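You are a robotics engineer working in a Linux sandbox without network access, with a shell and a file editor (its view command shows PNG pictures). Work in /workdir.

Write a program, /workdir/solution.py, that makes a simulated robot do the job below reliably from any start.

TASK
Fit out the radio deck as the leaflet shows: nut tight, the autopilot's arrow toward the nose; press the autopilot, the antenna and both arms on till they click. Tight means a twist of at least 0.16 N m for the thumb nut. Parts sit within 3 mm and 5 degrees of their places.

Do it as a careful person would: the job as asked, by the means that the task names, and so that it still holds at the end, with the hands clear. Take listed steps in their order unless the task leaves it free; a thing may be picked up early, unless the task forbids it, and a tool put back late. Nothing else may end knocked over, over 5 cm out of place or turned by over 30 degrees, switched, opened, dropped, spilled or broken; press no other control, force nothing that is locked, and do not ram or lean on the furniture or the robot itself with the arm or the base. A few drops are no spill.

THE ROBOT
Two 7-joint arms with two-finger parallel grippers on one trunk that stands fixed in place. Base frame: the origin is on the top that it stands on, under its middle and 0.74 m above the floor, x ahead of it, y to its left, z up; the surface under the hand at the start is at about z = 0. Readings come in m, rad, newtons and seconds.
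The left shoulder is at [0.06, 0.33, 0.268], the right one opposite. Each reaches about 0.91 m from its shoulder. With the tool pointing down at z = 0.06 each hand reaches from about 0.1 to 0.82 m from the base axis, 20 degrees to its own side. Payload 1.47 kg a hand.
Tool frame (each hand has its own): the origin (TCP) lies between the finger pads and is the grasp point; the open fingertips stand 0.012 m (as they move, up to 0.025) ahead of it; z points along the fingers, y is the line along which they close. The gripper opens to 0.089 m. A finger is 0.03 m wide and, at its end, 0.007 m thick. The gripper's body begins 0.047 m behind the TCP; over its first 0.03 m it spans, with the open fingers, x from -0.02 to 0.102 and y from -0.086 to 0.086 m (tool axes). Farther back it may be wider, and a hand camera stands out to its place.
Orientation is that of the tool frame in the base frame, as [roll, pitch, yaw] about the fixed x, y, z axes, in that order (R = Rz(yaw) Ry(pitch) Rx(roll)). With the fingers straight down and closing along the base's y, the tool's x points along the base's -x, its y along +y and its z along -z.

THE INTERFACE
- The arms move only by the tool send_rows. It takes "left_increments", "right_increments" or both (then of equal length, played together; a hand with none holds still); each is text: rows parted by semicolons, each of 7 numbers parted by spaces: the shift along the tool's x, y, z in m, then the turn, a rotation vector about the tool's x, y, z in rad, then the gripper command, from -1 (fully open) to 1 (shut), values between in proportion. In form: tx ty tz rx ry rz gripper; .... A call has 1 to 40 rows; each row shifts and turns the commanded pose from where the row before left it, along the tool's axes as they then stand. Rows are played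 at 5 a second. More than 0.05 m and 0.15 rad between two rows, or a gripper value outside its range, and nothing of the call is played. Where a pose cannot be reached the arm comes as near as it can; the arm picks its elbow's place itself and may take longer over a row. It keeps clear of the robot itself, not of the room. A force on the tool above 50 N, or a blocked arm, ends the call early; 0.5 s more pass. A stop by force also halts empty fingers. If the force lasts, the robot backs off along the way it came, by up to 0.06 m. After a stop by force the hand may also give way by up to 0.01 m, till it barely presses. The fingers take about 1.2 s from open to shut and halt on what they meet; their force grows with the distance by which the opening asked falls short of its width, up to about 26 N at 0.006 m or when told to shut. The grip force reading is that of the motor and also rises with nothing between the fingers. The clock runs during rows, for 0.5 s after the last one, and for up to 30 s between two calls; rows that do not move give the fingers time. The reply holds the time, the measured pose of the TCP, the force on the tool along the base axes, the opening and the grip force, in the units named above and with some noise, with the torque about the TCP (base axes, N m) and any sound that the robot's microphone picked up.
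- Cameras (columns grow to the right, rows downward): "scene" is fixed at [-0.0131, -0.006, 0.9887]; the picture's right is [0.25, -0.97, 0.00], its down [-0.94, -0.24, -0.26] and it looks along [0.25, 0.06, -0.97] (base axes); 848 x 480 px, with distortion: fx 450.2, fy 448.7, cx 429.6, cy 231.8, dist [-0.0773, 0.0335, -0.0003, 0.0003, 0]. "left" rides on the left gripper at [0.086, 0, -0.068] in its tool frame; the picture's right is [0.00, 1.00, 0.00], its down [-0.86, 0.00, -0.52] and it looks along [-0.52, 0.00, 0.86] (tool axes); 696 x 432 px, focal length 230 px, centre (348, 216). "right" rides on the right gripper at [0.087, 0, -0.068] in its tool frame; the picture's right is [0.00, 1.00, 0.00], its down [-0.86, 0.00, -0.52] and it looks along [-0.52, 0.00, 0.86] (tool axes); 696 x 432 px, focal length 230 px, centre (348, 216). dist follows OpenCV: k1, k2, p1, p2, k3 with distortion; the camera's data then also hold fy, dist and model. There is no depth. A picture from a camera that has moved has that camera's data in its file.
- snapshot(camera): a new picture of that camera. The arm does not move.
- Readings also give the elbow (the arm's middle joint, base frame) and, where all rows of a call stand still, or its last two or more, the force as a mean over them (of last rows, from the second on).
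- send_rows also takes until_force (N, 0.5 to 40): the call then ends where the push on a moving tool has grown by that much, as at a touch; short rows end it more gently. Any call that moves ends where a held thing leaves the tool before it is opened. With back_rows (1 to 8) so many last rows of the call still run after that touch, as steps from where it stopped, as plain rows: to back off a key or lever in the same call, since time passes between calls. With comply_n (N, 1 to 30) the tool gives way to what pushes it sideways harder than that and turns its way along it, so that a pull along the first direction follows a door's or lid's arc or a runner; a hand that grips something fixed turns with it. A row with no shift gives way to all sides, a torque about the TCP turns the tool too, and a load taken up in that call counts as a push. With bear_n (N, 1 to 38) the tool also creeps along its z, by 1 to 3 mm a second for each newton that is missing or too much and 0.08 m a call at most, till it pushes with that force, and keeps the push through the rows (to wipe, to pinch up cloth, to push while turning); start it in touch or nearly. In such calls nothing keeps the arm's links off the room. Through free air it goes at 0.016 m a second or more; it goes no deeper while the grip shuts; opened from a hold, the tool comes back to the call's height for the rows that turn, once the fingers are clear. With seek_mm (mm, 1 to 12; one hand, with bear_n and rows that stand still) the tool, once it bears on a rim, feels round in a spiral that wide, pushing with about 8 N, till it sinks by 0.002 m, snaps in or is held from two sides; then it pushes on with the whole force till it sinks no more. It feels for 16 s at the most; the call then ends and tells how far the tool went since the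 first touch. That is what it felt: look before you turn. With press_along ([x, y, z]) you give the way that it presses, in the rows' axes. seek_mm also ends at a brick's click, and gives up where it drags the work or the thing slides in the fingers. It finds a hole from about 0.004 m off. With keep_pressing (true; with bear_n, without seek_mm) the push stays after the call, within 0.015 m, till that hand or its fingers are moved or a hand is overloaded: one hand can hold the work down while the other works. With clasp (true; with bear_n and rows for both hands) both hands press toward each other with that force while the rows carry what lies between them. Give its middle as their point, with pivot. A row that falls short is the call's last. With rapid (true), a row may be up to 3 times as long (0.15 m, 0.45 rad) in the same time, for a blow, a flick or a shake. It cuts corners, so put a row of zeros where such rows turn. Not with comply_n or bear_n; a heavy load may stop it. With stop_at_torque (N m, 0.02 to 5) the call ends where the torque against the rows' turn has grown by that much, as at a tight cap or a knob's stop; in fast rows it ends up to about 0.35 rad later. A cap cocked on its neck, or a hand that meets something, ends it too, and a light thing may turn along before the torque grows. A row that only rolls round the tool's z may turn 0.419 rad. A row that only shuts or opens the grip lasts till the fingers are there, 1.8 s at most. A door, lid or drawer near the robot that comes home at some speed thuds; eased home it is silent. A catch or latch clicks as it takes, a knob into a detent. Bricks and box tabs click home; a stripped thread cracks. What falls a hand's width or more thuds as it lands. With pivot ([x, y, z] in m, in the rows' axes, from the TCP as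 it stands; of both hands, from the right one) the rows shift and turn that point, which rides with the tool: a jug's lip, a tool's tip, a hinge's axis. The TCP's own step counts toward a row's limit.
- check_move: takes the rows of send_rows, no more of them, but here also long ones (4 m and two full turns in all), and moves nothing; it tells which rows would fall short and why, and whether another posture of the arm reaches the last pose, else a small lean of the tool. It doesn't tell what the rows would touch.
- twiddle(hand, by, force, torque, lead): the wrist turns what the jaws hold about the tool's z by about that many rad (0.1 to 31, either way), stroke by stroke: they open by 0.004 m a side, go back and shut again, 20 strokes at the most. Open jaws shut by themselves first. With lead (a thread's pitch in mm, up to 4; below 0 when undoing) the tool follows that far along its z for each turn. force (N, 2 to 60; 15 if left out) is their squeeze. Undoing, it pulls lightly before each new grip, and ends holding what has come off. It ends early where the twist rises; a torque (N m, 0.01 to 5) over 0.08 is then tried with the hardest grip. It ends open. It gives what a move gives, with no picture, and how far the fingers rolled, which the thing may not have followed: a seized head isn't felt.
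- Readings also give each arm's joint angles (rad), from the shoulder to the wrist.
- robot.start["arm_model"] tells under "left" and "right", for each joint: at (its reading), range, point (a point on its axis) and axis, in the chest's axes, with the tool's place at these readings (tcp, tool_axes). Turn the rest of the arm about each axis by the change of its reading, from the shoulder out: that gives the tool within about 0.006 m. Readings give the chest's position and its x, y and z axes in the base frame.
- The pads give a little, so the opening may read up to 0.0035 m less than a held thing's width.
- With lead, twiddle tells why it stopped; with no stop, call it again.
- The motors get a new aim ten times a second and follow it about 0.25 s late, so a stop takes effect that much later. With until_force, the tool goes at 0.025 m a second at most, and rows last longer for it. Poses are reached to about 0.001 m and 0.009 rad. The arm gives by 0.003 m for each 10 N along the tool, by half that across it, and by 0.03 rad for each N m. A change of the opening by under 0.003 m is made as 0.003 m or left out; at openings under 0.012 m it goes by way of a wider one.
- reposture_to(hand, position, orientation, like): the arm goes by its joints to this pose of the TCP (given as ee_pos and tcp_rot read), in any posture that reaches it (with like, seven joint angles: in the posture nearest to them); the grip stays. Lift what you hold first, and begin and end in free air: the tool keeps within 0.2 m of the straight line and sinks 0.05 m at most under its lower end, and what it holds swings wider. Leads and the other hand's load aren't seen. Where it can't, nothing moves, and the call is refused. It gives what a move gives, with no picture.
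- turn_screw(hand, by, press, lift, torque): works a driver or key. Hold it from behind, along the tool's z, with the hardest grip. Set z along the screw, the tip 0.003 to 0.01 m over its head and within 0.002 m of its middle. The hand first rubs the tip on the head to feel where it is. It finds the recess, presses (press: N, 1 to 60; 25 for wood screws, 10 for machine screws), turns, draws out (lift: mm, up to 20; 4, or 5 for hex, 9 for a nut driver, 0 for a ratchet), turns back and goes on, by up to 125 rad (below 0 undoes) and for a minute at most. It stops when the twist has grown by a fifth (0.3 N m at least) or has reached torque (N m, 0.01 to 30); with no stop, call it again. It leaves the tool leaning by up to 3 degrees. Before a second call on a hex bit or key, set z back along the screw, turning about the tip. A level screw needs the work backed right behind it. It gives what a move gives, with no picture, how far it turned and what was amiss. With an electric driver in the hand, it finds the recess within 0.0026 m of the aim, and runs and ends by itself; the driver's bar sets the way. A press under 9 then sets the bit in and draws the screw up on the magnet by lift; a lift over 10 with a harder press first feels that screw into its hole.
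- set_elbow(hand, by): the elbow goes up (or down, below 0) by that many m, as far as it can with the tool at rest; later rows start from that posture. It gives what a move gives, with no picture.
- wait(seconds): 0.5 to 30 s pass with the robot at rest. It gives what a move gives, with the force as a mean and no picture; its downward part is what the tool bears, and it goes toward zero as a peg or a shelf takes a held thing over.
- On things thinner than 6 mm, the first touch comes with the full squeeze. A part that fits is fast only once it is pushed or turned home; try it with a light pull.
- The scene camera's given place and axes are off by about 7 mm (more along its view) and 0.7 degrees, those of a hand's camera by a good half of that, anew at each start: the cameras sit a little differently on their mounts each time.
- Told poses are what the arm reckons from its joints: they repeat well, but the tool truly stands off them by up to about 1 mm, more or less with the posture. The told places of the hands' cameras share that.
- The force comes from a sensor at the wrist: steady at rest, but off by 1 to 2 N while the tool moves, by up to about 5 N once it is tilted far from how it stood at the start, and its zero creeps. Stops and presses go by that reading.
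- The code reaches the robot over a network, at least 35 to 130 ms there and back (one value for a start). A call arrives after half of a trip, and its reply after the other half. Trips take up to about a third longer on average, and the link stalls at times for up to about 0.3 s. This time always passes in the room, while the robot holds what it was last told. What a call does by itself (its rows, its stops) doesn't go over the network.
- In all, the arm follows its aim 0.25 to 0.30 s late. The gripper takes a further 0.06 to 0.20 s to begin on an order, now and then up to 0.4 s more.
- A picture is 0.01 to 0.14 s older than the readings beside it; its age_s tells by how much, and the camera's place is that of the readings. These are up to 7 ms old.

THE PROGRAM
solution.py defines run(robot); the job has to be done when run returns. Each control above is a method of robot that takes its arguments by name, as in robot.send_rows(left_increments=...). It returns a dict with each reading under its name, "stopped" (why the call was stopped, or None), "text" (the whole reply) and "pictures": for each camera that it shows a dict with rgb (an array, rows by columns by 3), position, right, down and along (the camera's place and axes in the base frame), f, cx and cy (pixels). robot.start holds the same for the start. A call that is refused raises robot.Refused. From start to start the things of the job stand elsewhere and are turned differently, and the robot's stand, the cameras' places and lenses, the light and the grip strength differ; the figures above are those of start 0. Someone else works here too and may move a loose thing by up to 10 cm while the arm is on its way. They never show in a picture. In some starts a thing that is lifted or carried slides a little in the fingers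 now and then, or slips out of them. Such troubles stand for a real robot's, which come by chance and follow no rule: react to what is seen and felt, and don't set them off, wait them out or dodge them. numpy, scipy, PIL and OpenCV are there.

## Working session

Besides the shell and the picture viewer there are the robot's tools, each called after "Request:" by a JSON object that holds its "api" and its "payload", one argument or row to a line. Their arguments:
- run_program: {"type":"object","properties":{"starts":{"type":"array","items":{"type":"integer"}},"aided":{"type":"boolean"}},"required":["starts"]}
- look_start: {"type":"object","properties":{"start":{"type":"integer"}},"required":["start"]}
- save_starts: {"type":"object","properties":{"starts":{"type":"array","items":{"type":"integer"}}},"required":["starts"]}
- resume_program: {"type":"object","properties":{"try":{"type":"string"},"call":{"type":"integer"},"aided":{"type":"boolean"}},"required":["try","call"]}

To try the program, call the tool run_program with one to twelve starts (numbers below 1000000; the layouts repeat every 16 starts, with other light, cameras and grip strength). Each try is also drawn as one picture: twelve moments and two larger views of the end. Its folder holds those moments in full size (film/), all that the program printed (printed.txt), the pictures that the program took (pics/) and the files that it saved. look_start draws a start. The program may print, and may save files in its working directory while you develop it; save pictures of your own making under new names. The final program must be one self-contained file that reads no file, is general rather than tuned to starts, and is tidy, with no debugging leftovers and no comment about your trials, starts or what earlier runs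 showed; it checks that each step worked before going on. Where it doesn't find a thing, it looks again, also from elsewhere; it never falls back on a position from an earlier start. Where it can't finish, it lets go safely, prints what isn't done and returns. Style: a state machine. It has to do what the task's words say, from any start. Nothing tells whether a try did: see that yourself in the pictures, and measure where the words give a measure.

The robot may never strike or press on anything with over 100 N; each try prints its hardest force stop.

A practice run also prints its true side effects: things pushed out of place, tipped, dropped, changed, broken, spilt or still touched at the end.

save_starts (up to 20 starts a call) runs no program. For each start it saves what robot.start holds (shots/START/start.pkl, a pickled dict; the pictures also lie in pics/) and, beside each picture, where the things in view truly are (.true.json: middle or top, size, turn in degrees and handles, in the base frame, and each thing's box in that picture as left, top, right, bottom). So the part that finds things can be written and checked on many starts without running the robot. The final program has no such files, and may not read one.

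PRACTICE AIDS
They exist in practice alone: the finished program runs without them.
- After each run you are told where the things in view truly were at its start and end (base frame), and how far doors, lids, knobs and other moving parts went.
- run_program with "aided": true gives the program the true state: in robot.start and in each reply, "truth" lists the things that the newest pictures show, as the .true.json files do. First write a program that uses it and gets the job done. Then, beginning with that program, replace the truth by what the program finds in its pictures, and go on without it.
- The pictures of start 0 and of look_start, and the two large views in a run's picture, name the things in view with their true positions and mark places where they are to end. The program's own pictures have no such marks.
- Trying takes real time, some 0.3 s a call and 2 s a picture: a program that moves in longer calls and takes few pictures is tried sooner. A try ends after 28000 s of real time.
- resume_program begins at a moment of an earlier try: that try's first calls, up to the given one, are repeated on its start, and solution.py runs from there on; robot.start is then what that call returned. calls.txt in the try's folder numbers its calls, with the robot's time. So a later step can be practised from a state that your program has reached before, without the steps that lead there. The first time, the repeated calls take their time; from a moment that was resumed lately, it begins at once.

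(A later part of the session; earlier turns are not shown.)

```bash
cd /workdir && cat src/k_job.py
```

```text
# ---------------------------------------------------------------- the job

class Step:
    """A part's seat on the deck (mm, degrees), and how the part is made fast there.

    mouth is the height over the seat at which the part may first touch, entered that below which it has found its way in.
    """

    def __init__(self, name, kind, seat, mouth, entered, fastening=None, steepest=32):
        x, y, z, yaw = seat
        self.name, self.kind, self.fastening = name, kind, fastening
        self.seat = flat_pose(x / 1000, y / 1000, rad(yaw), (DECK_TOP + z) / 1000)
        self.mouth, self.entered, self.steepest = mouth / 1000, entered / 1000, rad(steepest)


STEPS = [Step('front servo', SERVO, (0, SLOTS[0], -26.2, 0), 26.2, 2),
         Step('rear servo', SERVO, (0, SLOTS[1], -26.2, 0), 26.2, 2),
         Step('clamp bar', BAR, (STUD_X, 0, 4.1, 90), 20.3, 2),
         Step('thumb nut', NUT, (STUD_X, 0, 16.9, 0), 13.5, 11.6, 'screw', 8),
         Step('front servo arm', SERVO_ARM, (SPLINE_X, SLOTS[0], 12.1, 90), 6.5, 2.5, 'click'),
         Step('rear servo arm', SERVO_ARM, (SPLINE_X, SLOTS[1], 12.1, 90), 6.5, 2.5, 'click'),
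         Step('battery', BATTERY, (0, BATTERY_Y, 0, 0), 8.2, 2),
         Step('autopilot', AUTOPILOT, (0, AUTOPILOT_Y, 1.4, 0), 4.8, 3, 'click'),
         Step('antenna', ANTENNA, (0, SOCKET_Y, 2.3, 0), 18.1, 4, 'click', 50)]
LOOKOUTS = [(0, 0.09), (-0.15, 0.2), (-0.15, -0.1), (0.1, -0.15), (0.1, 0.3), (-0.1, 0.5), (-0.1, -0.35)]  # m from the deck
NUT_TORQUE, NUT_PITCH = 0.22, 1.5  # N m, mm
SETBACKS, CARRIES = 10, 20  # allowed for each step


class Job:
    """The state machine: each state does its piece of work and returns the next state."""

    def __init__(self, robot):
        self.arms = self.left, self.right = Arm(robot, 'left'), Arm(robot, 'right')
        self.room = Room(self.arms)
        self.scout = Scout(self.room)
        self.seated = {}
        self.arm, self.step, self.thing, self.move, self.planner = self.left, None, None, None, None
        self.setbacks = self.carries = self.attempts = self.misses = 0

    def run(self):
        state = self.clear_view
        while state:
            note('STATE', getattr(state, '__name__', 'survey'))  #dev
            try:
                state = state()
            except Trouble as trouble:
                print(f'{self.step.name if self.step else "looking about"}: {trouble}')
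                note('TROUBLE', trouble)  #dev
                self.setbacks += 1
                state = self.recover if self.setbacks <= SETBACKS else self.give_up
        undone = [step.name for step in STEPS if step not in self.seated]
        print('Not done: ' + ', '.join(undone) if undone else 'The radio deck is fitted out.')

    # ---- helpers

    def use(self, arm):
        """Gets the other arm out of the way, and this one's camera ready."""
        room, scout = self.room, self.scout
        if arm is not self.arm:
            room.travel(self.arm, room.parking(self.arm))
        self.arm = arm
        if not arm.calibrated:
            views = scout.looks(arm, scout.circuit(arm, self.deck_middle()))
            calibrate(arm, views, room.deck, room.things(room.deck), [0.001, 0.001, 0.003])

    def deck_middle(self):
        return apply(self.room.deck.pose, DECK.shape.middle)

    def lift(self, shift=(0, 0, 0)):
        """Takes the load straight up to the height for carrying, after a step aside; lets go of it if it is caught."""
        arm = self.arm
        aside, place = shifted(arm.aim, shift), arm.aim @ arm.in_hand
        rise = max(CARRY_HEIGHT - apply(aside @ arm.in_hand, arm.load.shape.corners)[:, 2].min(), 0.002)
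        in_seat = np.linalg.norm((place - self.room.deck.pose @ self.step.seat)[:2, 3]) < 0.006
        if not arm.line(aside, shifted(aside, Z * min(rise, 0.015)), until_force=35 if in_seat else 12):
            self.thing.lose(place[:3, 3])
            arm.load = None
            arm.grip(self.move.width + 2 * self.move.spare)
            self.fail_grip('it is caught and does not come up')
        arm.line(shifted(aside, Z * rise))

    def placing(self):
        """The tool's pose that brings the held part to the move's target."""
        return self.move.target @ inverse(self.arm.in_hand)

    def above_target(self):
        return (self.arm.tool - self.placing())[2, 3]

    def fit_to_go_in(self, seat):
        """Whether the part can go into its seat as it lies in the hand; the nut has to lie on the tool's axis."""
        crooked = angle_between(self.placing()[:3, 2], -Z) > rad(4) or np.hypot(*self.arm.in_hand[:2, 3]) > 0.0025
        return self.planner.fits_seat(self.move, seat) and not (self.step.fastening == 'screw' and crooked)

    def release(self):
        """Opens the jaws just enough and draws them off the part."""
        arm, move = self.arm, self.move
        self.thing.pose, arm.load = move.target, None
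        arm.grip(move.width + 2 * move.release)
        arm.back_off()

    def touch(self, tool):
        """Sets the shut fingertips lightly on the part."""
        self.room.travel(self.arm, backed_off(tool))
        self.arm.grip(0)
        if self.arm.line(along(tool, -DRAW), along(tool, -0.008), until_force=5):
            self.arm.line(along(tool, 0.003), step=0.002, until_force=2)

    # ---- states: getting to know the room

    def clear_view(self):
        for arm in self.arms[::-1]:
            arm.line(shifted(arm.aim, Z * max(0.01, 0.34 - arm.aim[2, 3])), step=0.04)
        self.room.travel(self.right, self.room.parking(self.right))
        return self.find_deck

    def find_deck(self):
        for y in (0.22, 0.45, 0.0):
            views = self.scout.looks(self.left, [tool_pose((0.33, y, 0.32), 0, rad(31))])
            if self.scout.find_deck(views):
                self.scout.find_boards(views)
                return functools.partial(self.survey, views)
        raise Trouble('the deck is not to be seen')

    def survey(self, first_views):
        room, scout = self.room, self.scout
        room.travel(self.right, room.parking(self.right))
        views = scout.looks(self.left, scout.circuit(self.left, self.deck_middle()) + scout.overview())
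        room.deck.pose = calibrate(self.left, views[:6], room.deck, [], [0.01, 0.01, 0.03])
        views += first_views
        scout.find_boards(views[-3:])
        strip = room.loose[0]
        for thing in room.loose:
            on_pegs = thing.kind is SERVO_ARM and strip.pose is not None
            if not (on_pegs and scout.find(thing, views, strip.middle[:2] + [[-0.08], [0.08]])):
                scout.find(thing, views, scout.bench())
        scout.show(views)
        room.chart(views)
        return self.choose

    def locate(self):
        """Looks for lost things round the places where they were, then over the whole table, then round other places."""
        room, scout = self.room, self.scout
        self.arm.grip(FULL_OPENING)
        for thing in room.loose:
            if thing.near is not None:
                scout.search_round(self.arm, thing.near)
        if room.lost():
            self.use(self.left)
            self.arm.grip(FULL_OPENING)
            scout.search_bench(self.arm)
        for x, y in LOOKOUTS:
            if self.thing.pose is None:
                scout.search_round(self.arm, apply(room.deck.pose, (x, y, 0)))
        if self.thing.pose is None:
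            self.setbacks += SETBACKS // 2
            raise Trouble('the part is not to be seen')
        for thing in room.loose:
            thing.near = None
        return self.plan

    # ---- states: bringing a part

    def choose(self):
        self.step = next((step for step in STEPS if step not in self.seated), None)
        if not self.step:
            return self.finish
        note('==== STEP', self.step.name)  #dev
        self.setbacks = self.carries = self.misses = 0
        self.thing = min((t for t in self.room.loose if t.kind is self.step.kind and not t.fixed), key=lambda t: t.pose is None)
        if self.thing.pose is None:
            self.thing.lose(self.deck_middle())
        return self.plan

    def plan(self):
        if self.room.lost():
            return self.locate
        self.carries += 1
        if self.carries > CARRIES:
            return self.give_up
        self.planner = Planner(self.room, self.arms, self.thing, self.step)
        self.move = self.planner.next_move() if self.misses < 3 else None
        m = self.move; m and note('move', m.arm.name, round(m.cost, 1), 'final' if m.final else m.target[:3, 3], 'tip', mm(apply(m.grip, (0, 0, fingertip(m.width)))), 'z', m.grip[:3, 2], m.width, m.spare, m.release, m.way_out)  #dev
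        if self.move:
            return self.approach
        if self.thing.sure:
            return self.drag
        self.thing.lose()
        return self.locate

    def drag(self):
        """Draws a part that the jaws do not get round into the open, with the shut fingertips on top of it."""
        self.misses = 0
        arm, tool, shift = self.planner.next_drag()
        note('drag', arm.name, tool[:3, 3], 'z', tool[:3, 2], 'x', tool[:3, 0], 'by', shift)  #dev
        self.use(arm)
        self.touch(tool)
        arm.bear_down(7, 10, shift)
        self.thing.lose(self.thing.middle + shift)
        arm.back_off()
        return self.locate

    def approach(self):
        """Brings the open jaws round the part, making sure on the way that it and its neighbours are still there."""
        move, thing, room, scout = self.move, self.thing, self.room, self.scout
        self.use(move.arm)
        arm = self.arm
        planned = move.source
        if not room.try_travel(arm, backed_off(move.tool)):
            self.fail_grip('the hand does not get over it')
        arm.grip(move.width + 2 * move.spare)
        nearest = apply(inverse(move.grip), thing.shape.corners)[:, 2].min()
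        short = max(fingertip(move.width) - nearest, 0) + 0.014
        for leg in ((max(DRAW, short + 0.004), short), (short - 0.003, 0)):
            view = scout.look(arm, thing)
            if not scout.follow(thing, move.source, view):
                return self.withdraw
            move.source = thing.pose
            neighbours = [t for t in room.things(thing) if not t.fixed and np.linalg.norm(t.middle - thing.middle) < 0.17]
            shift, angle = apart(planned, move.source, thing.shape.middle)
            if not scout.review([view], neighbours) or shift > 0.004 or angle > rad(7):
                return self.withdraw
            if not arm.line(*(along(move.tool, -distance) for distance in leg), step=0.012, until_force=6):
                thing.lose()
                self.fail_grip('the hand met something on its way down')
        return self.grasp

    def fail_grip(self, why):
        self.room.failures.append((self.arm, self.move.tool))
        self.misses += 1
        raise Trouble(why)

    def grasp(self):
        move, thing, arm = self.move, self.thing, self.arm
        arm.grip(0)
        if not -0.0035 < arm.opening - move.width < 0.002:
            thing.lose()
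            arm.grip(move.width + 2 * move.spare)
            self.fail_grip('the jaws did not shut on the part')
        arm.load, arm.grasped, thing.pose = thing, arm.opening, None
        arm.in_hand = inverse(arm.tool) @ move.source
        arm.in_hand[1, 3] = inverse(move.grip)[1, 3]
        self.attempts = 0
        self.lift(move.way_out)
        self.misses = 0
        return self.carry

    def carry(self):
        move = self.move
        rise = max(CARRY_HEIGHT - apply(move.target, self.thing.shape.corners)[:, 2].min(), 0.03)
        if not self.room.try_travel(self.arm, shifted(self.placing(), Z * rise)):
            self.room.failures.append((self.arm, self.placing()))
            raise Trouble('there is no free way to carry it')
        return self.align if move.final else self.set_down

    def set_down(self):
        arm = self.arm
        self.scout.in_hand(arm, self.scout.look(arm))
        if arm.line(shifted(self.placing(), Z * 0.014), until_force=6):
            arm.line(shifted(self.placing(), -Z * 0.008), step=0.002, until_force=2.5)
        note('set down height', mm(self.above_target()))  #dev
        if self.above_target() > 0.025:
            raise Trouble('something is in the way where it was to be put down')
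        self.release()
        self.thing.lose()
        return self.locate

    # ---- states: fitting a part

    def align(self):
        """Brings the part over its seat, as one picture shows the two, and then does so again from nearer."""
        move, room, arm, scout = self.move, self.room, self.arm, self.scout
        seat = inverse(room.deck.pose) @ move.target
        self.attempts += 1
        for clearance in (0.006, 0.003):
            view = scout.look(arm, room.deck)
            view.add(self.thing.shape, view.tool @ arm.in_hand)
            deck = Sighting(DECK, room.deck.pose, [view], FIXED)
            note('deck', diff(room.deck.pose, deck.pose, seat[:3, 3]), tell(deck))  #dev
            if deck.support > 0.6:
                move.target = deck.pose @ seat
            scout.show([view])
            if not (scout.in_hand(arm, view) and self.fit_to_go_in(room.deck.pose @ seat)):
                note('unfit')  #dev
                room.failures.append((arm, move.target @ move.grip))
                return self.put_aside
            if not arm.line(shifted(self.placing(), Z * (self.step.mouth + clearance)), until_force=6):
                raise Trouble('something is in the way over its seat')
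        return self.insert

    def insert(self):
        """Lowers the part till it touches, lets it slide in over a chamfer, and feels for the way in from a rim."""
        step, arm = self.step, self.arm
        arm.clicked = False
        arm.line(shifted(self.placing(), -Z * 0.002), step=0.003, until_force=5)
        note('height', mm((arm.tool - self.placing())[:3, 3]))  #dev
        if self.above_target() > step.entered:
            arm.bear_down(8, 14, comply_n=1.5)
            note('slide height', mm((arm.tool - self.placing())[:3, 3]))  #dev
        if self.above_target() > step.entered:
            arm.bear_down(10, 2, seek_mm=4)
            note('seek height', mm((arm.tool - self.placing())[:3, 3]))  #dev
            arm.bear_down(8, 8, comply_n=1.5)
            note('slide height', mm((arm.tool - self.placing())[:3, 3]))  #dev
        if self.above_target() > step.entered:
            raise Trouble('it does not go into its seat')
        return {'click': self.press, 'screw': self.screw}.get(step.fastening, self.let_go)

    def press_home(self):
        """Pushes harder and harder, giving way to the sides, till there is a click."""
        for force in (10, 22, 32, 37):
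            if not self.arm.clicked:
                self.arm.bear_down(force, 8, comply_n=2)
                note('press height', mm((self.arm.tool - self.placing())[:3, 3]))  #dev

    def press(self):
        self.press_home()
        self.release()
        return self.inspect if self.arm.clicked else self.press_from_above

    def press_from_above(self):
        """Presses the part that lies loose in its seat home with the shut fingertips."""
        arm, tools = self.arm, self.planner.touches(self.arm)
        if not len(tools):
            raise Trouble('it did not click, and there is no room to press on it')
        self.touch(tools[0])
        self.press_home()
        arm.back_off()
        if not arm.clicked:
            raise Trouble('it does not click')
        return self.inspect

    def screw(self):
        arm, move = self.arm, self.move
        self.thing.pose = move.target
        for _ in range(6):
            tight = arm.screw_on(25, NUT_TORQUE, NUT_PITCH)
            note('twiddle height', mm((arm.tool - self.placing())[:3, 3]))  #dev
            if tight:
                return self.let_go
        raise Trouble('it does not get tight')

    def let_go(self):
        self.release()
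        return self.inspect

    def inspect(self):
        """Makes sure that the part sits in its place: from where the hand is, and in doubt from three sides."""
        arm, thing, scout, seat = self.arm, self.thing, self.scout, self.move.target
        if not scout.fitted(thing, seat, [scout.look(arm)]):
            arm.grip(FULL_OPENING)
            if not scout.fitted(thing, seat, scout.looks(arm, scout.circuit(arm, seat[:3, 3]))):
                raise Trouble('it does not sit in its place')
        self.seated[self.step] = thing
        return self.choose

    def finish(self):
        """Looks the whole deck over once more; a part that has left its place is fitted again."""
        self.use(self.left)
        self.arm.grip(FULL_OPENING)
        views = self.scout.looks(self.arm, self.scout.circuit(self.arm, self.deck_middle(), 0.18))
        for step, thing in list(self.seated.items()):
            if not self.scout.fitted(thing, thing.pose, views):
                del self.seated[step]
        return self.choose if len(self.seated) < len(STEPS) else None

    # ---- states: setbacks

    def withdraw(self):
        if self.arm.aim[2, 3] < HOVER_HEIGHT - 0.005:
            self.arm.back_off()
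        return self.plan if self.step else self.choose

    def put_aside(self):
        """Has the held part laid on the table, to be taken anew."""
        self.lift()
        if not self.planner.put_aside(self.move):
            raise Trouble('there is no place to put it down')
        return self.carry

    def recover(self):
        arm = self.arm
        if not self.left.calibrated:
            return self.clear_view
        if arm.has_lost_load():
            arm.load.lose(apply(arm.tool @ arm.in_hand, arm.load.shape.middle) * (1, 1, 0))
            arm.load = None
        if not arm.load:
            return self.withdraw
        if self.move.final and self.attempts == 1:
            self.lift()
            return self.carry
        return self.put_aside

    def give_up(self):
        """Lowers what is held till it stands on something, lets go of it and takes the hand away."""
        arm = self.arm
        with contextlib.suppress(Trouble):
            if arm.load:
                self.put_aside()()
        held, arm.load = arm.load and not arm.has_lost_load(), None
        with contextlib.suppress(Trouble):
            if held:
                arm.line(shifted(arm.aim, -Z * arm.aim[2, 3]), step=0.006, until_force=3)
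            arm.grip(min(arm.opening + 0.008, FULL_OPENING))
            arm.back_off()


def run(robot):
    Job(robot).run()
```

```bash
cd /workdir && cat src/f_arm.py src/j_eyes.py
```

```text
# ---------------------------------------------------------------- the arms

FULL_OPENING, MOST_ROWS = 0.089, 40
DRAW, HOVER_HEIGHT, CARRY_HEIGHT = 0.045, 0.12, 0.085


class Trouble(Exception):
    """A step did not go as planned."""


class Refusal(Trouble):
    """The robot did not take an order."""


def tool_pose(place, heading, lean=0.0):
    """Fingers down, the camera on the side of the heading, and the fingers leaning toward that side."""
    return pose(place, turn(Z * heading) @ turn(-Y * lean) @ np.diag([1, -1, -1]))


def along(tools, distance):
    return tools @ pose(Z * distance)


def backed_off(tools):
    """Tool poses drawn back along their z and then raised above all that lies on the table."""
    tools = along(tools, -DRAW)
    tools[..., 2, 3] = np.maximum(tools[..., 2, 3], HOVER_HEIGHT)
    return tools


def between(a, b, step=0.04, angle=0.13):
    """Poses along the straight way from a to b, without a."""
    swing = turn_vector(a[:3, :3].T @ b[:3, :3])
    shift = b[:3, 3] - a[:3, 3]
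    count = int(max(1, np.ceil(np.linalg.norm(shift) / step), np.ceil(np.linalg.norm(swing) / angle)))
    return [pose(a[:3, 3] + shift * s, a[:3, :3] @ turn(swing * s)) for s in np.arange(1, count + 1) / count]


class Arm:
    """One arm with its gripper and camera: its kinematics, its readings and its controls."""

    def __init__(self, robot, name):
        model, chest = robot.start['arm_model'][name], np.array(robot.start['chest position'])
        self.robot, self.name = robot, name
        self.clicked = self.adrift = False
        self.zero = np.array(model['at'])
        self.low, self.high = np.array(model['range']).T
        self.pivots = np.array(model['point']) + chest
        self.axes = np.array([unit(axis) for axis in model['axis']])
        self.zero_tool = pose(np.array(model['tcp']) + chest, turn(turn_vector(np.array(model['tool_axes']).T)))
        self.shoulder = self.pivots[0]
        self.read(robot.start)
        self.aim, self.asked = self.tool, FULL_OPENING
        self.mount = inverse(self.tool) @ camera_pose(robot.start['pictures'][name])
        self.mount_error = np.eye(4)
        self.calibrated, self.table_tone = False, None
        self.load, self.in_hand, self.grasped = None, None, 0.0

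    def forward(self, joints):
        """The tool's poses and the joints' places and axes for rows of joint angles."""
        axes, shift = np.tile(np.eye(3), (len(joints), 1, 1)), np.zeros((len(joints), 3))
        places, directions = [], []
        for pivot, axis, angles in zip(self.pivots, self.axes, (joints - self.zero).T[:, :, None, None]):
            places.append(axes @ pivot + shift)
            directions.append(axes @ axis)
            axes = axes @ (np.eye(3) + np.sin(angles) * skew(axis) + (1 - np.cos(angles)) * skew(axis) @ skew(axis))
            shift = places[-1] - axes @ pivot
        motion = np.tile(np.eye(4), (len(joints), 1, 1))
        motion[:, :3, :3], motion[:, :3, 3] = axes, shift
        return motion @ self.zero_tool, np.stack(places, 1), np.stack(directions, 1)

    def solve(self, tools):
        """Joint angles for tool poses with the elbow up, and whether they keep clear of the joints' ends."""
        tools = np.reshape(tools, (-1, 4, 4))
        wrist = tools[:, :3, 3] - 0.27 * tools[:, :3, 2] - self.shoulder
        joints = np.tile([0, 0, 0, 2.0, 0, 1.1, 0], (len(tools), 1))
        joints[:, 0] = np.arctan2(wrist[:, 1], wrist[:, 0]) * self.axes[0, 2]
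        free = [0, 1, 3, 4, 5]
        for _ in range(16):
            now, places, axes = self.forward(joints)
            slopes = np.concatenate([np.cross(axes, now[:, None, :3, 3] - places),
                                     0.3 * np.cross(axes, now[:, None, :3, 2])], 2)[:, free]
            miss = np.c_[(tools - now)[:, :3, 3], 0.3 * (tools - now)[:, :3, 2]]
            step = np.linalg.solve(slopes @ slopes.transpose(0, 2, 1) + 2e-5 * np.eye(5), slopes @ miss[:, :, None])[:, :, 0]
            joints[:, free] += step / np.maximum(1, np.abs(step).max(1, keepdims=True) / 0.4)
        sine = (np.cross(now[:, :3, 0], tools[:, :3, 0]) * axes[:, 6]).sum(1)
        joints[:, 6] = np.arctan2(sine, (now[:, :3, 0] * tools[:, :3, 0]).sum(1))
        low = np.maximum(self.low + 0.1, [-2.2, -9, -9, 0.65, -1.9, 0.12, -2.85])
        high = np.minimum(self.high - 0.03, [2.2, 9, 9, 9, 1.9, 9, 2.85])
        return joints, (np.abs(miss).max(1) < 5e-4) & (joints > low).all(1) & (joints < high).all(1)

    def links(self, joints):
        """Points along the arm's links, from the shoulder to the hand's camera, for rows of joint angles."""
        tools, places, axes = self.forward(joints)
        shoulder, upper_arm, elbow, wrist = places[:, [1, 2, 3, 5]].transpose(1, 0, 2)
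        forearm = wrist - axes[:, 4] * (axes[:, 4] * (wrist - elbow)).sum(1, keepdims=True)
        housing, flange, camera = (tools[:, :3] @ (x, 0, z, 1) for x, z in ((0, -0.27), (0, -0.14), (0.07, -0.09)))
        legs = [(shoulder, upper_arm, 5), (elbow, forearm, 2), (forearm, wrist, 6), (housing, flange, 3), (camera, camera, 1)]
        return np.concatenate([np.linspace(*leg, axis=1) for leg in legs], 1)

    def read(self, reply):
        def reading(key):
            return np.array(reply[f'{self.name}_{key}'])
        self.tool = pose(reading('ee_pos'), Rotation.from_euler('xyz', reading('tcp_rot')).as_matrix())
        self.joints, self.opening = reading('joint angles'), float(reading('opening'))
        self.stopped = reply.get('stopped') or ''
        for sound in re.findall('snap|click|pop', str(reply.get('heard'))):
            self.clicked = sound != 'pop'

    def call(self, control, **arguments):
        try:
            self.read(control(**arguments))
        except self.robot.Refused as refusal:
            self.stopped = ''
            raise Refusal(f'the robot refused: {refusal}') from refusal

    def rows(self, poses):
        steps = [inverse(a) @ b for a, b in zip([self.aim, *poses], poses)]
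        command = np.clip(1 - 2 * self.asked / FULL_OPENING, -1, 1)
        return ';'.join(' '.join(f'{v:.6f}' for v in (*s[:3, 3], *turn_vector(s[:3, :3]), command)) for s in steps)

    def play(self, poses, **options):
        """Moves through the poses; tells whether the tool got to the last."""
        poses = [step for a, b in zip([self.aim, *poses], poses) for step in between(a, b)]
        if len(poses) > MOST_ROWS:
            return self.play(poses[:MOST_ROWS], **options) and self.play(poses[MOST_ROWS:], **options)
        self.call(self.robot.send_rows, **{f'{self.name}_increments': self.rows(poses)}, **options)
        miss = inverse(poses[-1]) @ self.tool
        arrived = not self.stopped and np.linalg.norm(miss[:3, 3]) < 0.006 and np.linalg.norm(turn_vector(miss[:3, :3])) < 0.05
        touch = re.search(r"row (\d+).*on the row's line", self.stopped)
        if touch:
            start, end = [self.aim, *poses][int(touch[1]) - 1:][:2]
            way = unit((end - start)[:3, 3] + 1e-9)
            self.aim = shifted(end, way * (way @ (self.tool - end)[:3, 3]))
        else:
            self.aim = poses[-1] if arrived and not self.adrift else self.tool
        self.check_load()
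        return arrived

    def has_lost_load(self):
        return self.load is not None and self.opening < self.grasped - 0.004

    def check_load(self):
        if self.has_lost_load():
            raise Trouble(f'the {self.load.kind.name} slipped out of the fingers')

    def line(self, *targets, step=0.015, **options):
        """Goes straight to one target after the other, in rows of that step."""
        if self.adrift:
            self.reposture(self.aim, self.joints)
        return self.play([row for a, b in zip([self.aim, *targets], targets) for row in between(a, b, step)], **options)

    def back_off(self):
        """Draws the fingers off what lies between them and takes them above the things on the table."""
        if not self.line(along(self.aim, -DRAW), backed_off(self.aim)):
            self.line(shifted(self.aim, Z * max(HOVER_HEIGHT - self.aim[2, 3], 0.01)))

    def grip(self, opening):
        self.asked = opening
        self.play([self.aim])

    def bear_down(self, force, rows, shift=(0, 0, 0), **options):
        """Pushes straight down for so many rows, and so along a shift; that leaves the commanded pose adrift from the tool's."""
        self.adrift = True
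        poses = [shifted(self.aim, share * np.array(shift)) for share in np.linspace(0, 1, rows)]
        self.play(poses, bear_n=force, press_along=(-self.aim[2, :3]).tolist(), **options)

    def screw_on(self, angle, torque, pitch):
        """Turns what lies between the jaws along its thread and leaves them open; tells whether it got tight."""
        self.load = None
        self.call(self.robot.twiddle, hand=self.name, by=angle, force=15, torque=torque, lead=pitch)
        self.aim, self.asked, self.adrift = self.tool, self.opening, True
        return 'rose to the torque' in self.stopped

    def reposture(self, target, joints):
        """Goes by the joints to the target, in the posture nearest to these angles."""
        with warnings.catch_warnings():
            warnings.simplefilter('ignore')
            angles = Rotation.from_matrix(target[:3, :3]).as_euler('xyz')
        try:
            self.call(self.robot.reposture_to, hand=self.name, position=target[:3, 3].tolist(), orientation=angles.tolist(),
                      like=joints.tolist())
        except Refusal:
            return False
        self.aim, self.adrift = self.tool if self.stopped else target, False
        self.check_load()
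        return not self.stopped

    def look(self):
        return View(self.robot.snapshot(camera=self.name)['pictures'][self.name], self)
# ---------------------------------------------------------------- looking about

class Scout:
    """Takes pictures with the hands' cameras and keeps the room's things up to date."""

    def __init__(self, room):
        self.room = room

    def look(self, arm, *without):
        view = arm.look()
        view.expect(self.room.things(*without))
        return view

    def looks(self, arm, poses):
        """Pictures from those of the poses that the arm gets to."""
        views = []
        for place in poses:
            if self.room.try_travel(arm, place):
                views.append(self.look(arm))
        if not views:
            raise Trouble(f'the {arm.name} hand gets to no place to look from')
        return views

    def circuit(self, arm, spot, height=0.16):
        """Poses over the spot, or as near to it as the arm can be, with the hand turned three ways."""
        offset = (spot - arm.shoulder)[:2]
        home = arm.shoulder[:2] + 0.3 * unit(unit(offset) + (0.5, 0))
        points = self.room.obstacles(spot, 0.1, self.room.stand)
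        poses = []
        for heading in rad([-100, 0, 100]):
            places = np.linspace(spot[:2], home, 15)
            tools = np.array([tool_pose((*p, height), np.arctan2(*(p - arm.shoulder[:2])[::-1]) + heading) for p in places])
            good = (self.room.strain(arm, tools) < 0.6) & (headroom(hand_boxes(0, FULL_OPENING + 0.03), tools, points) > 0.04)
            poses += list(tools[good][:1])
        return poses

    def overview(self):
        deck = self.room.deck.pose
        return ([tool_pose(apply(deck, (0.03, y, 0.23)), 0) for y in (-0.14, 0.09, 0.32)]
                + [tool_pose(apply(deck, (0.08, y, 0.26)), 0, rad(31)) for y in (0.28, -0.06)])

    def bench(self, margin=0.0):
        """The lowest and highest x and y of the deck's share of the table."""
        x, y = self.room.deck.pose[:2, 3]
        return np.array([(0.03 - margin / 2, y - 0.29 - margin), (x + 0.22 + margin / 2, y + 0.42 + margin)])

    def show(self, views, *without):
        for view in views:
            view.expect(self.room.things(*without))

    def find_deck(self, views):
        evidence, place = find_standing(DECK, views, np.arange(0.2, 0.5, 0.015), np.arange(-0.2, 0.6, 0.015),
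                                        rad(np.arange(-24, 25, 6)))
        if evidence > 2000:
            self.room.deck.pose = place
        return evidence > 2000

    def find_boards(self, views):
        room = self.room
        room.boards = []
        x, y = room.deck.pose[:2, 3]
        for _ in range(3):
            self.show(views)
            evidence, place = find_standing(BOARD, views, x + np.arange(0.11, 0.27, 0.015), y + np.arange(-0.7, 0.9, 0.03),
                                            rad([-3, 0, 3]))
            place = Sighting(BOARD, place, views, (0.01, 0.02, 0.0004, 0.003, 0.003, 0.05), (12, 8, 5, 3)).pose
            note('board', round(evidence), place[:2, 3])  #dev
            if evidence > 1500:
                room.boards.append(Thing(BOARD, place))

    def find(self, thing, views, zone, thorough=False):
        """Looks for the thing on the table, and if thorough also on top of others; tells whether it is there."""
        self.show(views)
        found = [(s.merit, s) for s in search(thing.kind, views, zone)]
        if thorough and all(s.merit < 0.98 for _, s in found):
            aloft = search(thing.kind, views, zone, functools.partial(self.room.odds, thing))
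            found += [(s.merit - 0.1, s) for s in aloft if s.agreement > 0.22 and s.share > 0.55]
        found = [(merit - 0.3 * any(apart(s.pose, place)[0] < 0.02 for place in thing.dead_ends), s) for merit, s in found]
        if found:
            thing.pose, thing.near = max(found, key=lambda entry: entry[0])[1].pose, None
        return bool(found)

    def review(self, views, things):
        """Lets the pictures correct the things' poses; those that are gone are lost. Tells whether all is as it was."""
        same = True
        for thing in things:
            self.show(views, thing)
            sighting = Sighting(thing.kind, thing.pose, views)
            shift = apart(thing.pose, sighting.pose)[0] - 2 * sighting.doubt
            if sighting.pixels > 100 and sighting.share > 0.25 and sighting.agreement < 0.05 and sighting.support < 0.55:
                note('gone', thing.kind.name, thing.middle, tell(sighting))  #dev
                thing.lose()
                same = False
            elif sighting.sound and sighting.share > 0.6 and shift > 0.002:
                note('moved', thing.kind.name, diff(thing.pose, sighting.pose), tell(sighting))  #dev
                thing.pose, same = sighting.pose, False
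        return same

    def search_round(self, arm, spot):
        """Looks round a spot from three sides for all that is lost."""
        views = self.looks(arm, self.circuit(arm, spot))
        self.review(views, [thing for thing in self.room.things() if not thing.fixed])
        for thing in self.room.lost():
            thing.sure = self.find(thing, views, spot[:2] + [[-0.16], [0.16]], thorough=True)

    def search_bench(self, arm):
        """Looks over the whole table from high up for all that is lost."""
        views = self.looks(arm, self.overview())
        self.review(views, [thing for thing in self.room.things() if not thing.fixed])
        for thing in self.room.lost():
            self.find(thing, views, self.bench(0.1), thorough=True)

    def follow(self, thing, place, view):
        """Sights a thing anew from close by; tells whether it is known where it lies."""
        sighting = Sighting(thing.kind, place, [view])
        note('hover', diff(place, sighting.pose), tell(sighting))  #dev
        if sighting.support > 0.78 and sighting.doubt < 0.0013:
            thing.pose, thing.sure = sighting.pose, True
        elif thing.sure and sighting.support > 0.55 and apart(place, sighting.pose, thing.shape.middle)[0] < 0.005:
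            thing.pose = place
        else:
            thing.lose()
        return thing.sure

    def in_hand(self, arm, view):
        """Sights the held thing, which may have sunk and turned between the fingers; tells whether it is still fit to go in."""
        kind, tool = arm.load.kind, view.tool
        expected, pinch = tool @ arm.in_hand, along(tool, fingertip(arm.opening) - 0.006)

        def sight(place, spread):
            return Sighting(kind, place, [view], spread, axes=tool[:3, :3])

        best = first = sight(expected, SLID)
        if first.support < 0.75:
            rows = grid(np.arange(-6, 7, 2) / 1000, np.arange(-2, 13, 2) / 1000, rad(np.arange(-40, 41, 5)))
            places = np.array([shifted(pinch @ twist([x, 0, 0, 0, angle, 0]), -Z * drop) for x, drop, angle in rows])
            places = places @ inverse(pinch) @ expected
            scores, others = view.rate(kind.skin, places), [sight(shifted(expected, -Z * drop), SLID) for drop in (0.003, 0.006)]
            for _ in range(7):
                k = scores.argmax()
                others.append(sight(places[k], SLID))
                scores[np.abs((rows - rows[k]) / (0.003, 0.003, 0.13)).max(1) < 1] = -np.inf
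            other = max(others, key=lambda s: s.support - 0.4 * apart(s.pose, expected)[1])
            best = other if other.support > first.support + 0.18 else first
        turned = apart(best.pose, expected)[1]
        note('  loose', diff(arm.in_hand, inverse(tool) @ best.pose, kind.shape.middle), tell(best), f'sd turn {np.degrees(np.sqrt(best.covariance[4, 4])):.1f}', '' if best is first else f'first {first.support:.2f}')  #dev
        if turned < max(rad(2.5), 2.5 * np.sqrt(best.covariance[4, 4])):
            best = sight(shifted(expected, apply(best.pose - expected, kind.shape.middle)),
                         SWIVELLED if kind is SERVO_ARM else HELD)
        if best.support < 0.5:
            return True
        # The picture tells little of the distance along its ray: take the one that is likeliest for a thing that sinks.
        slide = apply(best.pose @ inverse(expected), pinch[:3, 3]) - pinch[:3, 3]
        ray, weights = unit(apply(expected, kind.shape.middle) - view.pose[:3, 3]), np.array([1, 1, 0.2])
        place = shifted(best.pose, -ray * (weights * ray @ slide) / (weights * ray @ ray))
        note('in hand', diff(arm.in_hand, inverse(tool) @ place, kind.shape.middle), f'sup {best.support:.2f}')  #dev
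        arm.in_hand = inverse(tool) @ place
        return turned < rad(12)

    def fitted(self, thing, seat, views):
        """Whether the pictures show the thing in its seat; where they show it out of it, its pose is set right."""
        self.show(views, thing)
        sighting = Sighting(thing.kind, seat, views, FREE)
        shift, angle = apart(seat, sighting.pose, thing.shape.middle)
        note('fitted', thing.kind.name, diff(seat, sighting.pose, thing.shape.middle), tell(sighting))  #dev
        thing.fixed = sighting.support > 0.6 and shift < 0.0027 and angle < rad(4.5)
        thing.pose = seat if thing.fixed else sighting.pose
        if sighting.support <= 0.6:
            thing.lose()
        return thing.fixed
```

```bash
cd /workdir && cat src/d_view.py | head -125; ls shots | tr '\n' ' '; ls dev; cat shots/1/pics/*scene*.true.json | head -c 1500
```

```text
# ---------------------------------------------------------------- pictures

def camera_pose(picture):
    return pose(picture['position'], turn(turn_vector(np.c_[picture['right'], picture['down'], picture['along']])))


class View:
    """A picture of a hand's camera, and what is known to stand in it."""

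    def __init__(self, picture, arm):
        self.rgb = picture['rgb'].astype(np.float32)
        self.f, self.centre = picture['f'], np.array([picture['cx'], picture['cy']]) - 0.5
        self.told, self.arm, self.gripper = camera_pose(picture), arm, gripper_shape(arm.opening)
        self.tool = self.told @ inverse(arm.mount)
        grey = self.rgb.mean(2)
        self.size = np.array(grey.shape[::-1])
        self.grain = max(0.6, 1.5 * np.median(np.abs(grey - cv2.blur(grey, (3, 3)))))
        self.coarse_rays = self.rays(np.mgrid[0:self.size[1]:2, 0:self.size[0]:2][::-1].reshape(2, -1).T + 0.5)
        self.layers = {}
        self.expect([])
        self.likeness = self.compare_colours()

    @property
    def pose(self):
        return self.told @ self.arm.mount_error

    def project(self, points):
        return points[..., :2] / np.maximum(points[..., 2:], 1e-3) * self.f + self.centre

    def rays(self, pixels):
        return np.c_[(pixels - self.centre) / self.f, np.ones(len(pixels))]

    def inside(self, pixels, margin):
        return ((pixels > margin) & (pixels < self.size - 1 - margin)).all(-1)

    def sample(self, pixels):
        return cv2.remap(self.rgb, pixels.astype(np.float32), None, cv2.INTER_CUBIC, borderMode=cv2.BORDER_REPLICATE)

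    def compare_colours(self):
        """For each colour and pixel, 1 where no other colour fits better, falling to 0."""
        smooth = cv2.GaussianBlur(self.rgb, (0, 0), 0.7) + 8
        tones = np.log(smooth) @ TONE_OF_LOGS
        ground = apply(self.pose, self.coarse_rays * np.minimum(self.depth, 9)[:, None])
        bench = (self.backdrop == TABLE) & (np.abs(ground[:, 0] - 0.28) < 0.2) & (np.abs(ground[:, 1] - 0.2) < 0.5)
        samples = tones[::2, ::2].reshape(-1, 3)[bench]
        table = np.median(samples, 0) if self.arm.table_tone is None else self.arm.table_tone
        for _ in range(3):
            alike = samples[(np.abs(samples - table) < (0.6, 0.04, 0.02)).all(1)]
            table = np.median(alike, 0) if len(alike) > 1000 else table
        if self.arm.table_tone is None:
            self.arm.table_tone = table
        noise = np.array([0, 0.5, 0.4], np.float32) * np.float32(self.grain) / smooth.mean(2, keepdims=True)
        odds = []
        for mean, spread in TONES[TABLE:].astype(np.float32):
            variance = spread ** 2 + noise ** 2
            distance = ((tones - (table + mean)) ** 2 / variance) @ np.ones(3, np.float32)
            odds.append(-3.5 * np.log1p(distance / 4) - 0.5 * np.log(variance[..., 0] * variance[..., 1] * variance[..., 2]))
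        odds = np.array(odds)
        likeness = np.clip(1.15 + (odds - np.maximum(odds.max(0), 2)) / 3.5, 0, 1)
        return np.concatenate([np.ones_like(likeness[:2]), likeness]).astype(np.float16)

    def expect(self, things):
        """Lets the picture's backdrop be the table, the gripper and these things."""
        sink = -self.coarse_rays @ self.pose[2, :3]
        self.depth = np.where(sink > 1e-3, self.pose[2, 3] / np.maximum(sink, 1e-3), np.inf)
        self.backdrop = np.where(sink > 1e-3, TABLE, NOTHING)
        self.scene = []
        self.add(self.gripper, self.tool)
        for thing in things:
            self.add(thing.shape, thing.pose)

    def add(self, shape, place):
        t = inverse(self.pose) @ place
        key = shape, t.tobytes()
        if key not in self.layers:
            depth, colour, _ = shape.cast(inverse(t)[:3, 3], self.coarse_rays @ t[:3, :3])
            hit = np.flatnonzero(np.isfinite(depth))
            self.layers[key] = hit, depth[hit], colour[hit]
        hit, depth, colour = self.layers[key]
        nearer = depth < self.depth[hit]
        if nearer.any():
            self.depth[hit[nearer]], self.backdrop[hit[nearer]] = depth[nearer], colour[nearer]
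            self.scene.append((shape, t))

    def behind(self, points):
        """For points in the camera's frame: their pixels, the backdrop's colour there and whether they are in sight."""
        pixels = self.project(points)
        column, row = np.moveaxis(np.clip(pixels + 0.5, 0, self.size - 1).astype(int), -1, 0)
        cell = row // 2 * (self.size[0] // 2) + column // 2
        in_sight = self.inside(pixels, 1) & (points[..., 2] > 0.02) & (points[..., 2] * 0.98 - 0.002 < self.depth[cell])
        return row, column, self.backdrop[cell], in_sight

    def evidence(self, points, colours):
        """How much better these colours explain the picture at the points than the backdrop does, and what is in sight."""
        row, column, backdrop, in_sight = self.behind(points)
        rival = np.maximum(self.likeness[backdrop, row, column].astype(np.float32), 0.35)
        return (self.likeness[colours, row, column] - rival) * in_sight, in_sight

    def rate(self, skin, places):
        """The evidence, in pixels, for a thing with this skin at each of the places."""
        points, normals, colours = skin
        t = (inverse(self.pose) @ places).astype(np.float32)
        axes = t[:, :3, :3].transpose(0, 2, 1)
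        seen = points.astype(np.float32) @ axes + t[:, None, :3, 3]
        area = -np.einsum('nmk,nmk->nm', normals.astype(np.float32) @ axes, seen) / np.maximum(seen[..., 2], 0.02) ** 3
        return (self.evidence(seen, colours)[0] * np.maximum(area, 0)).sum(1) * self.f ** 2

    def weigh(self, shape, place):
        """The same, pixel by pixel, for one place; also how many pixels are in sight and how many there could be."""
        t = inverse(self.pose) @ place
        corners = self.project(apply(t, shape.corners))
        low, high = np.maximum(corners.min(0), -100), np.minimum(corners.max(0), self.size + 100)
        if (high <= low).any() or apply(t, shape.middle)[2] < 0.03:
            return np.zeros(3)
        stride = int(np.sqrt((high - low).prod() / 4000)) + 1
        rays = self.rays(np.mgrid[int(low[0]):high[0] + 1:stride, int(low[1]):high[1] + 1:stride].reshape(2, -1).T)
        depth, colour, _ = cast_scene([(shape, t)], rays)
        hit = np.isfinite(depth)
        gain, in_sight = self.evidence(rays[hit] * depth[hit, None], colour[hit])
        return np.array([gain.sum(), in_sight.sum(), hit.sum()]) * stride ** 2
0 1 10 11 12 13 14 15 2 3 4 5 6 7 8 9 cal.pkl
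col.pkl
found0.pkl
found1.pkl
found11.pkl
found13.pkl
found2.pkl
found3.pkl
found4.pkl
found5.pkl
found6.pkl
found7.pkl
found8.pkl
found9.pkl
handviews.py
label.py
pics.py
postures.py
refusals.py
resume.json
seq.py
show_found.py
survey.py
t6.py
t_find.py
t_flip.py
t_hand.py
t_hand2.py
t_hand3.py
t_imprint.py
t_plan.py
text.py
x.py
x_drop.py
x_resume.py
{"time_s": 0.0, "things": [{"name": "tail servo", "centre": [0.15, 0.276, 0.022], "size": [0.054, 0.02, 0.044], "yaw": 144.0, "tilt": 0, "foot_top_z": [0.0, 0.045], "box": [382, 301, 411, 324]}, {"name": "tail servo", "centre": [0.424, 0.166, 0.022], "size": [0.054, 0.02, 0.044], "yaw": 37.0, "tilt": 0, "foot_top_z": [0.0, 0.045], "box": [535, 304, 557, 332]}, {"name": "clamp bar", "centre": [0.251, 0.142, 0.007], "size": [0.086, 0.013, 0.013], "yaw": -40.0, "tilt": 0, "foot_top_z": [0.0, 0.013], "box": [446, 346, 492, 368]}, {"name": "battery pack", "centre": [0.202, 0.673, 0.01], "size": [0.034, 0.07, 0.02], "yaw": 18.0, "tilt": 0, "foot_top_z": [0.0, 0.02]}, {"name": "servo arm", "centre": [0.257, 0.413, 0.019], "size": [0.012, 0.036, 0.01], "yaw": -89.0, "tilt": 0, "foot_top_z": [0.014, 0.024], "box": [416, 242, 433, 250]}, {"name": "servo arm", "centre": [0.259, 0.305, 0.019], "size": [0.012, 0.036, 0.01], "yaw": -89.0, "tilt": 0, "foot_top_z": [0.014, 0.024], "box": [434, 280, 452, 289]}, {"name": "thumb nut", "centre": [0.456, 0.491, 0.01], "size": [0.025, 0.025, 0.02], "yaw": -94.0, "tilt": 0, "foot_top_z": [0.0, 0.02], "box": [489, 195, 501, 207]}, {"name": "autopilot", "centre": [0.36, 0.541, 0.009], "size": [0.036, 0.05, 0.017], "yaw": -49.0, "tilt": 0, "foot_top_z": [0.0, 0.017], "box": [436, 186, 460, 204]}, {"name": "satellite antenna", "centre": [0.167, 0.582, 0.021], "size": [0.042, 0.042, 0.058], "yaw": 96.0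, "tilt": 90, "foot_top_z": [0.0, 0.042]}, {"name": 
```

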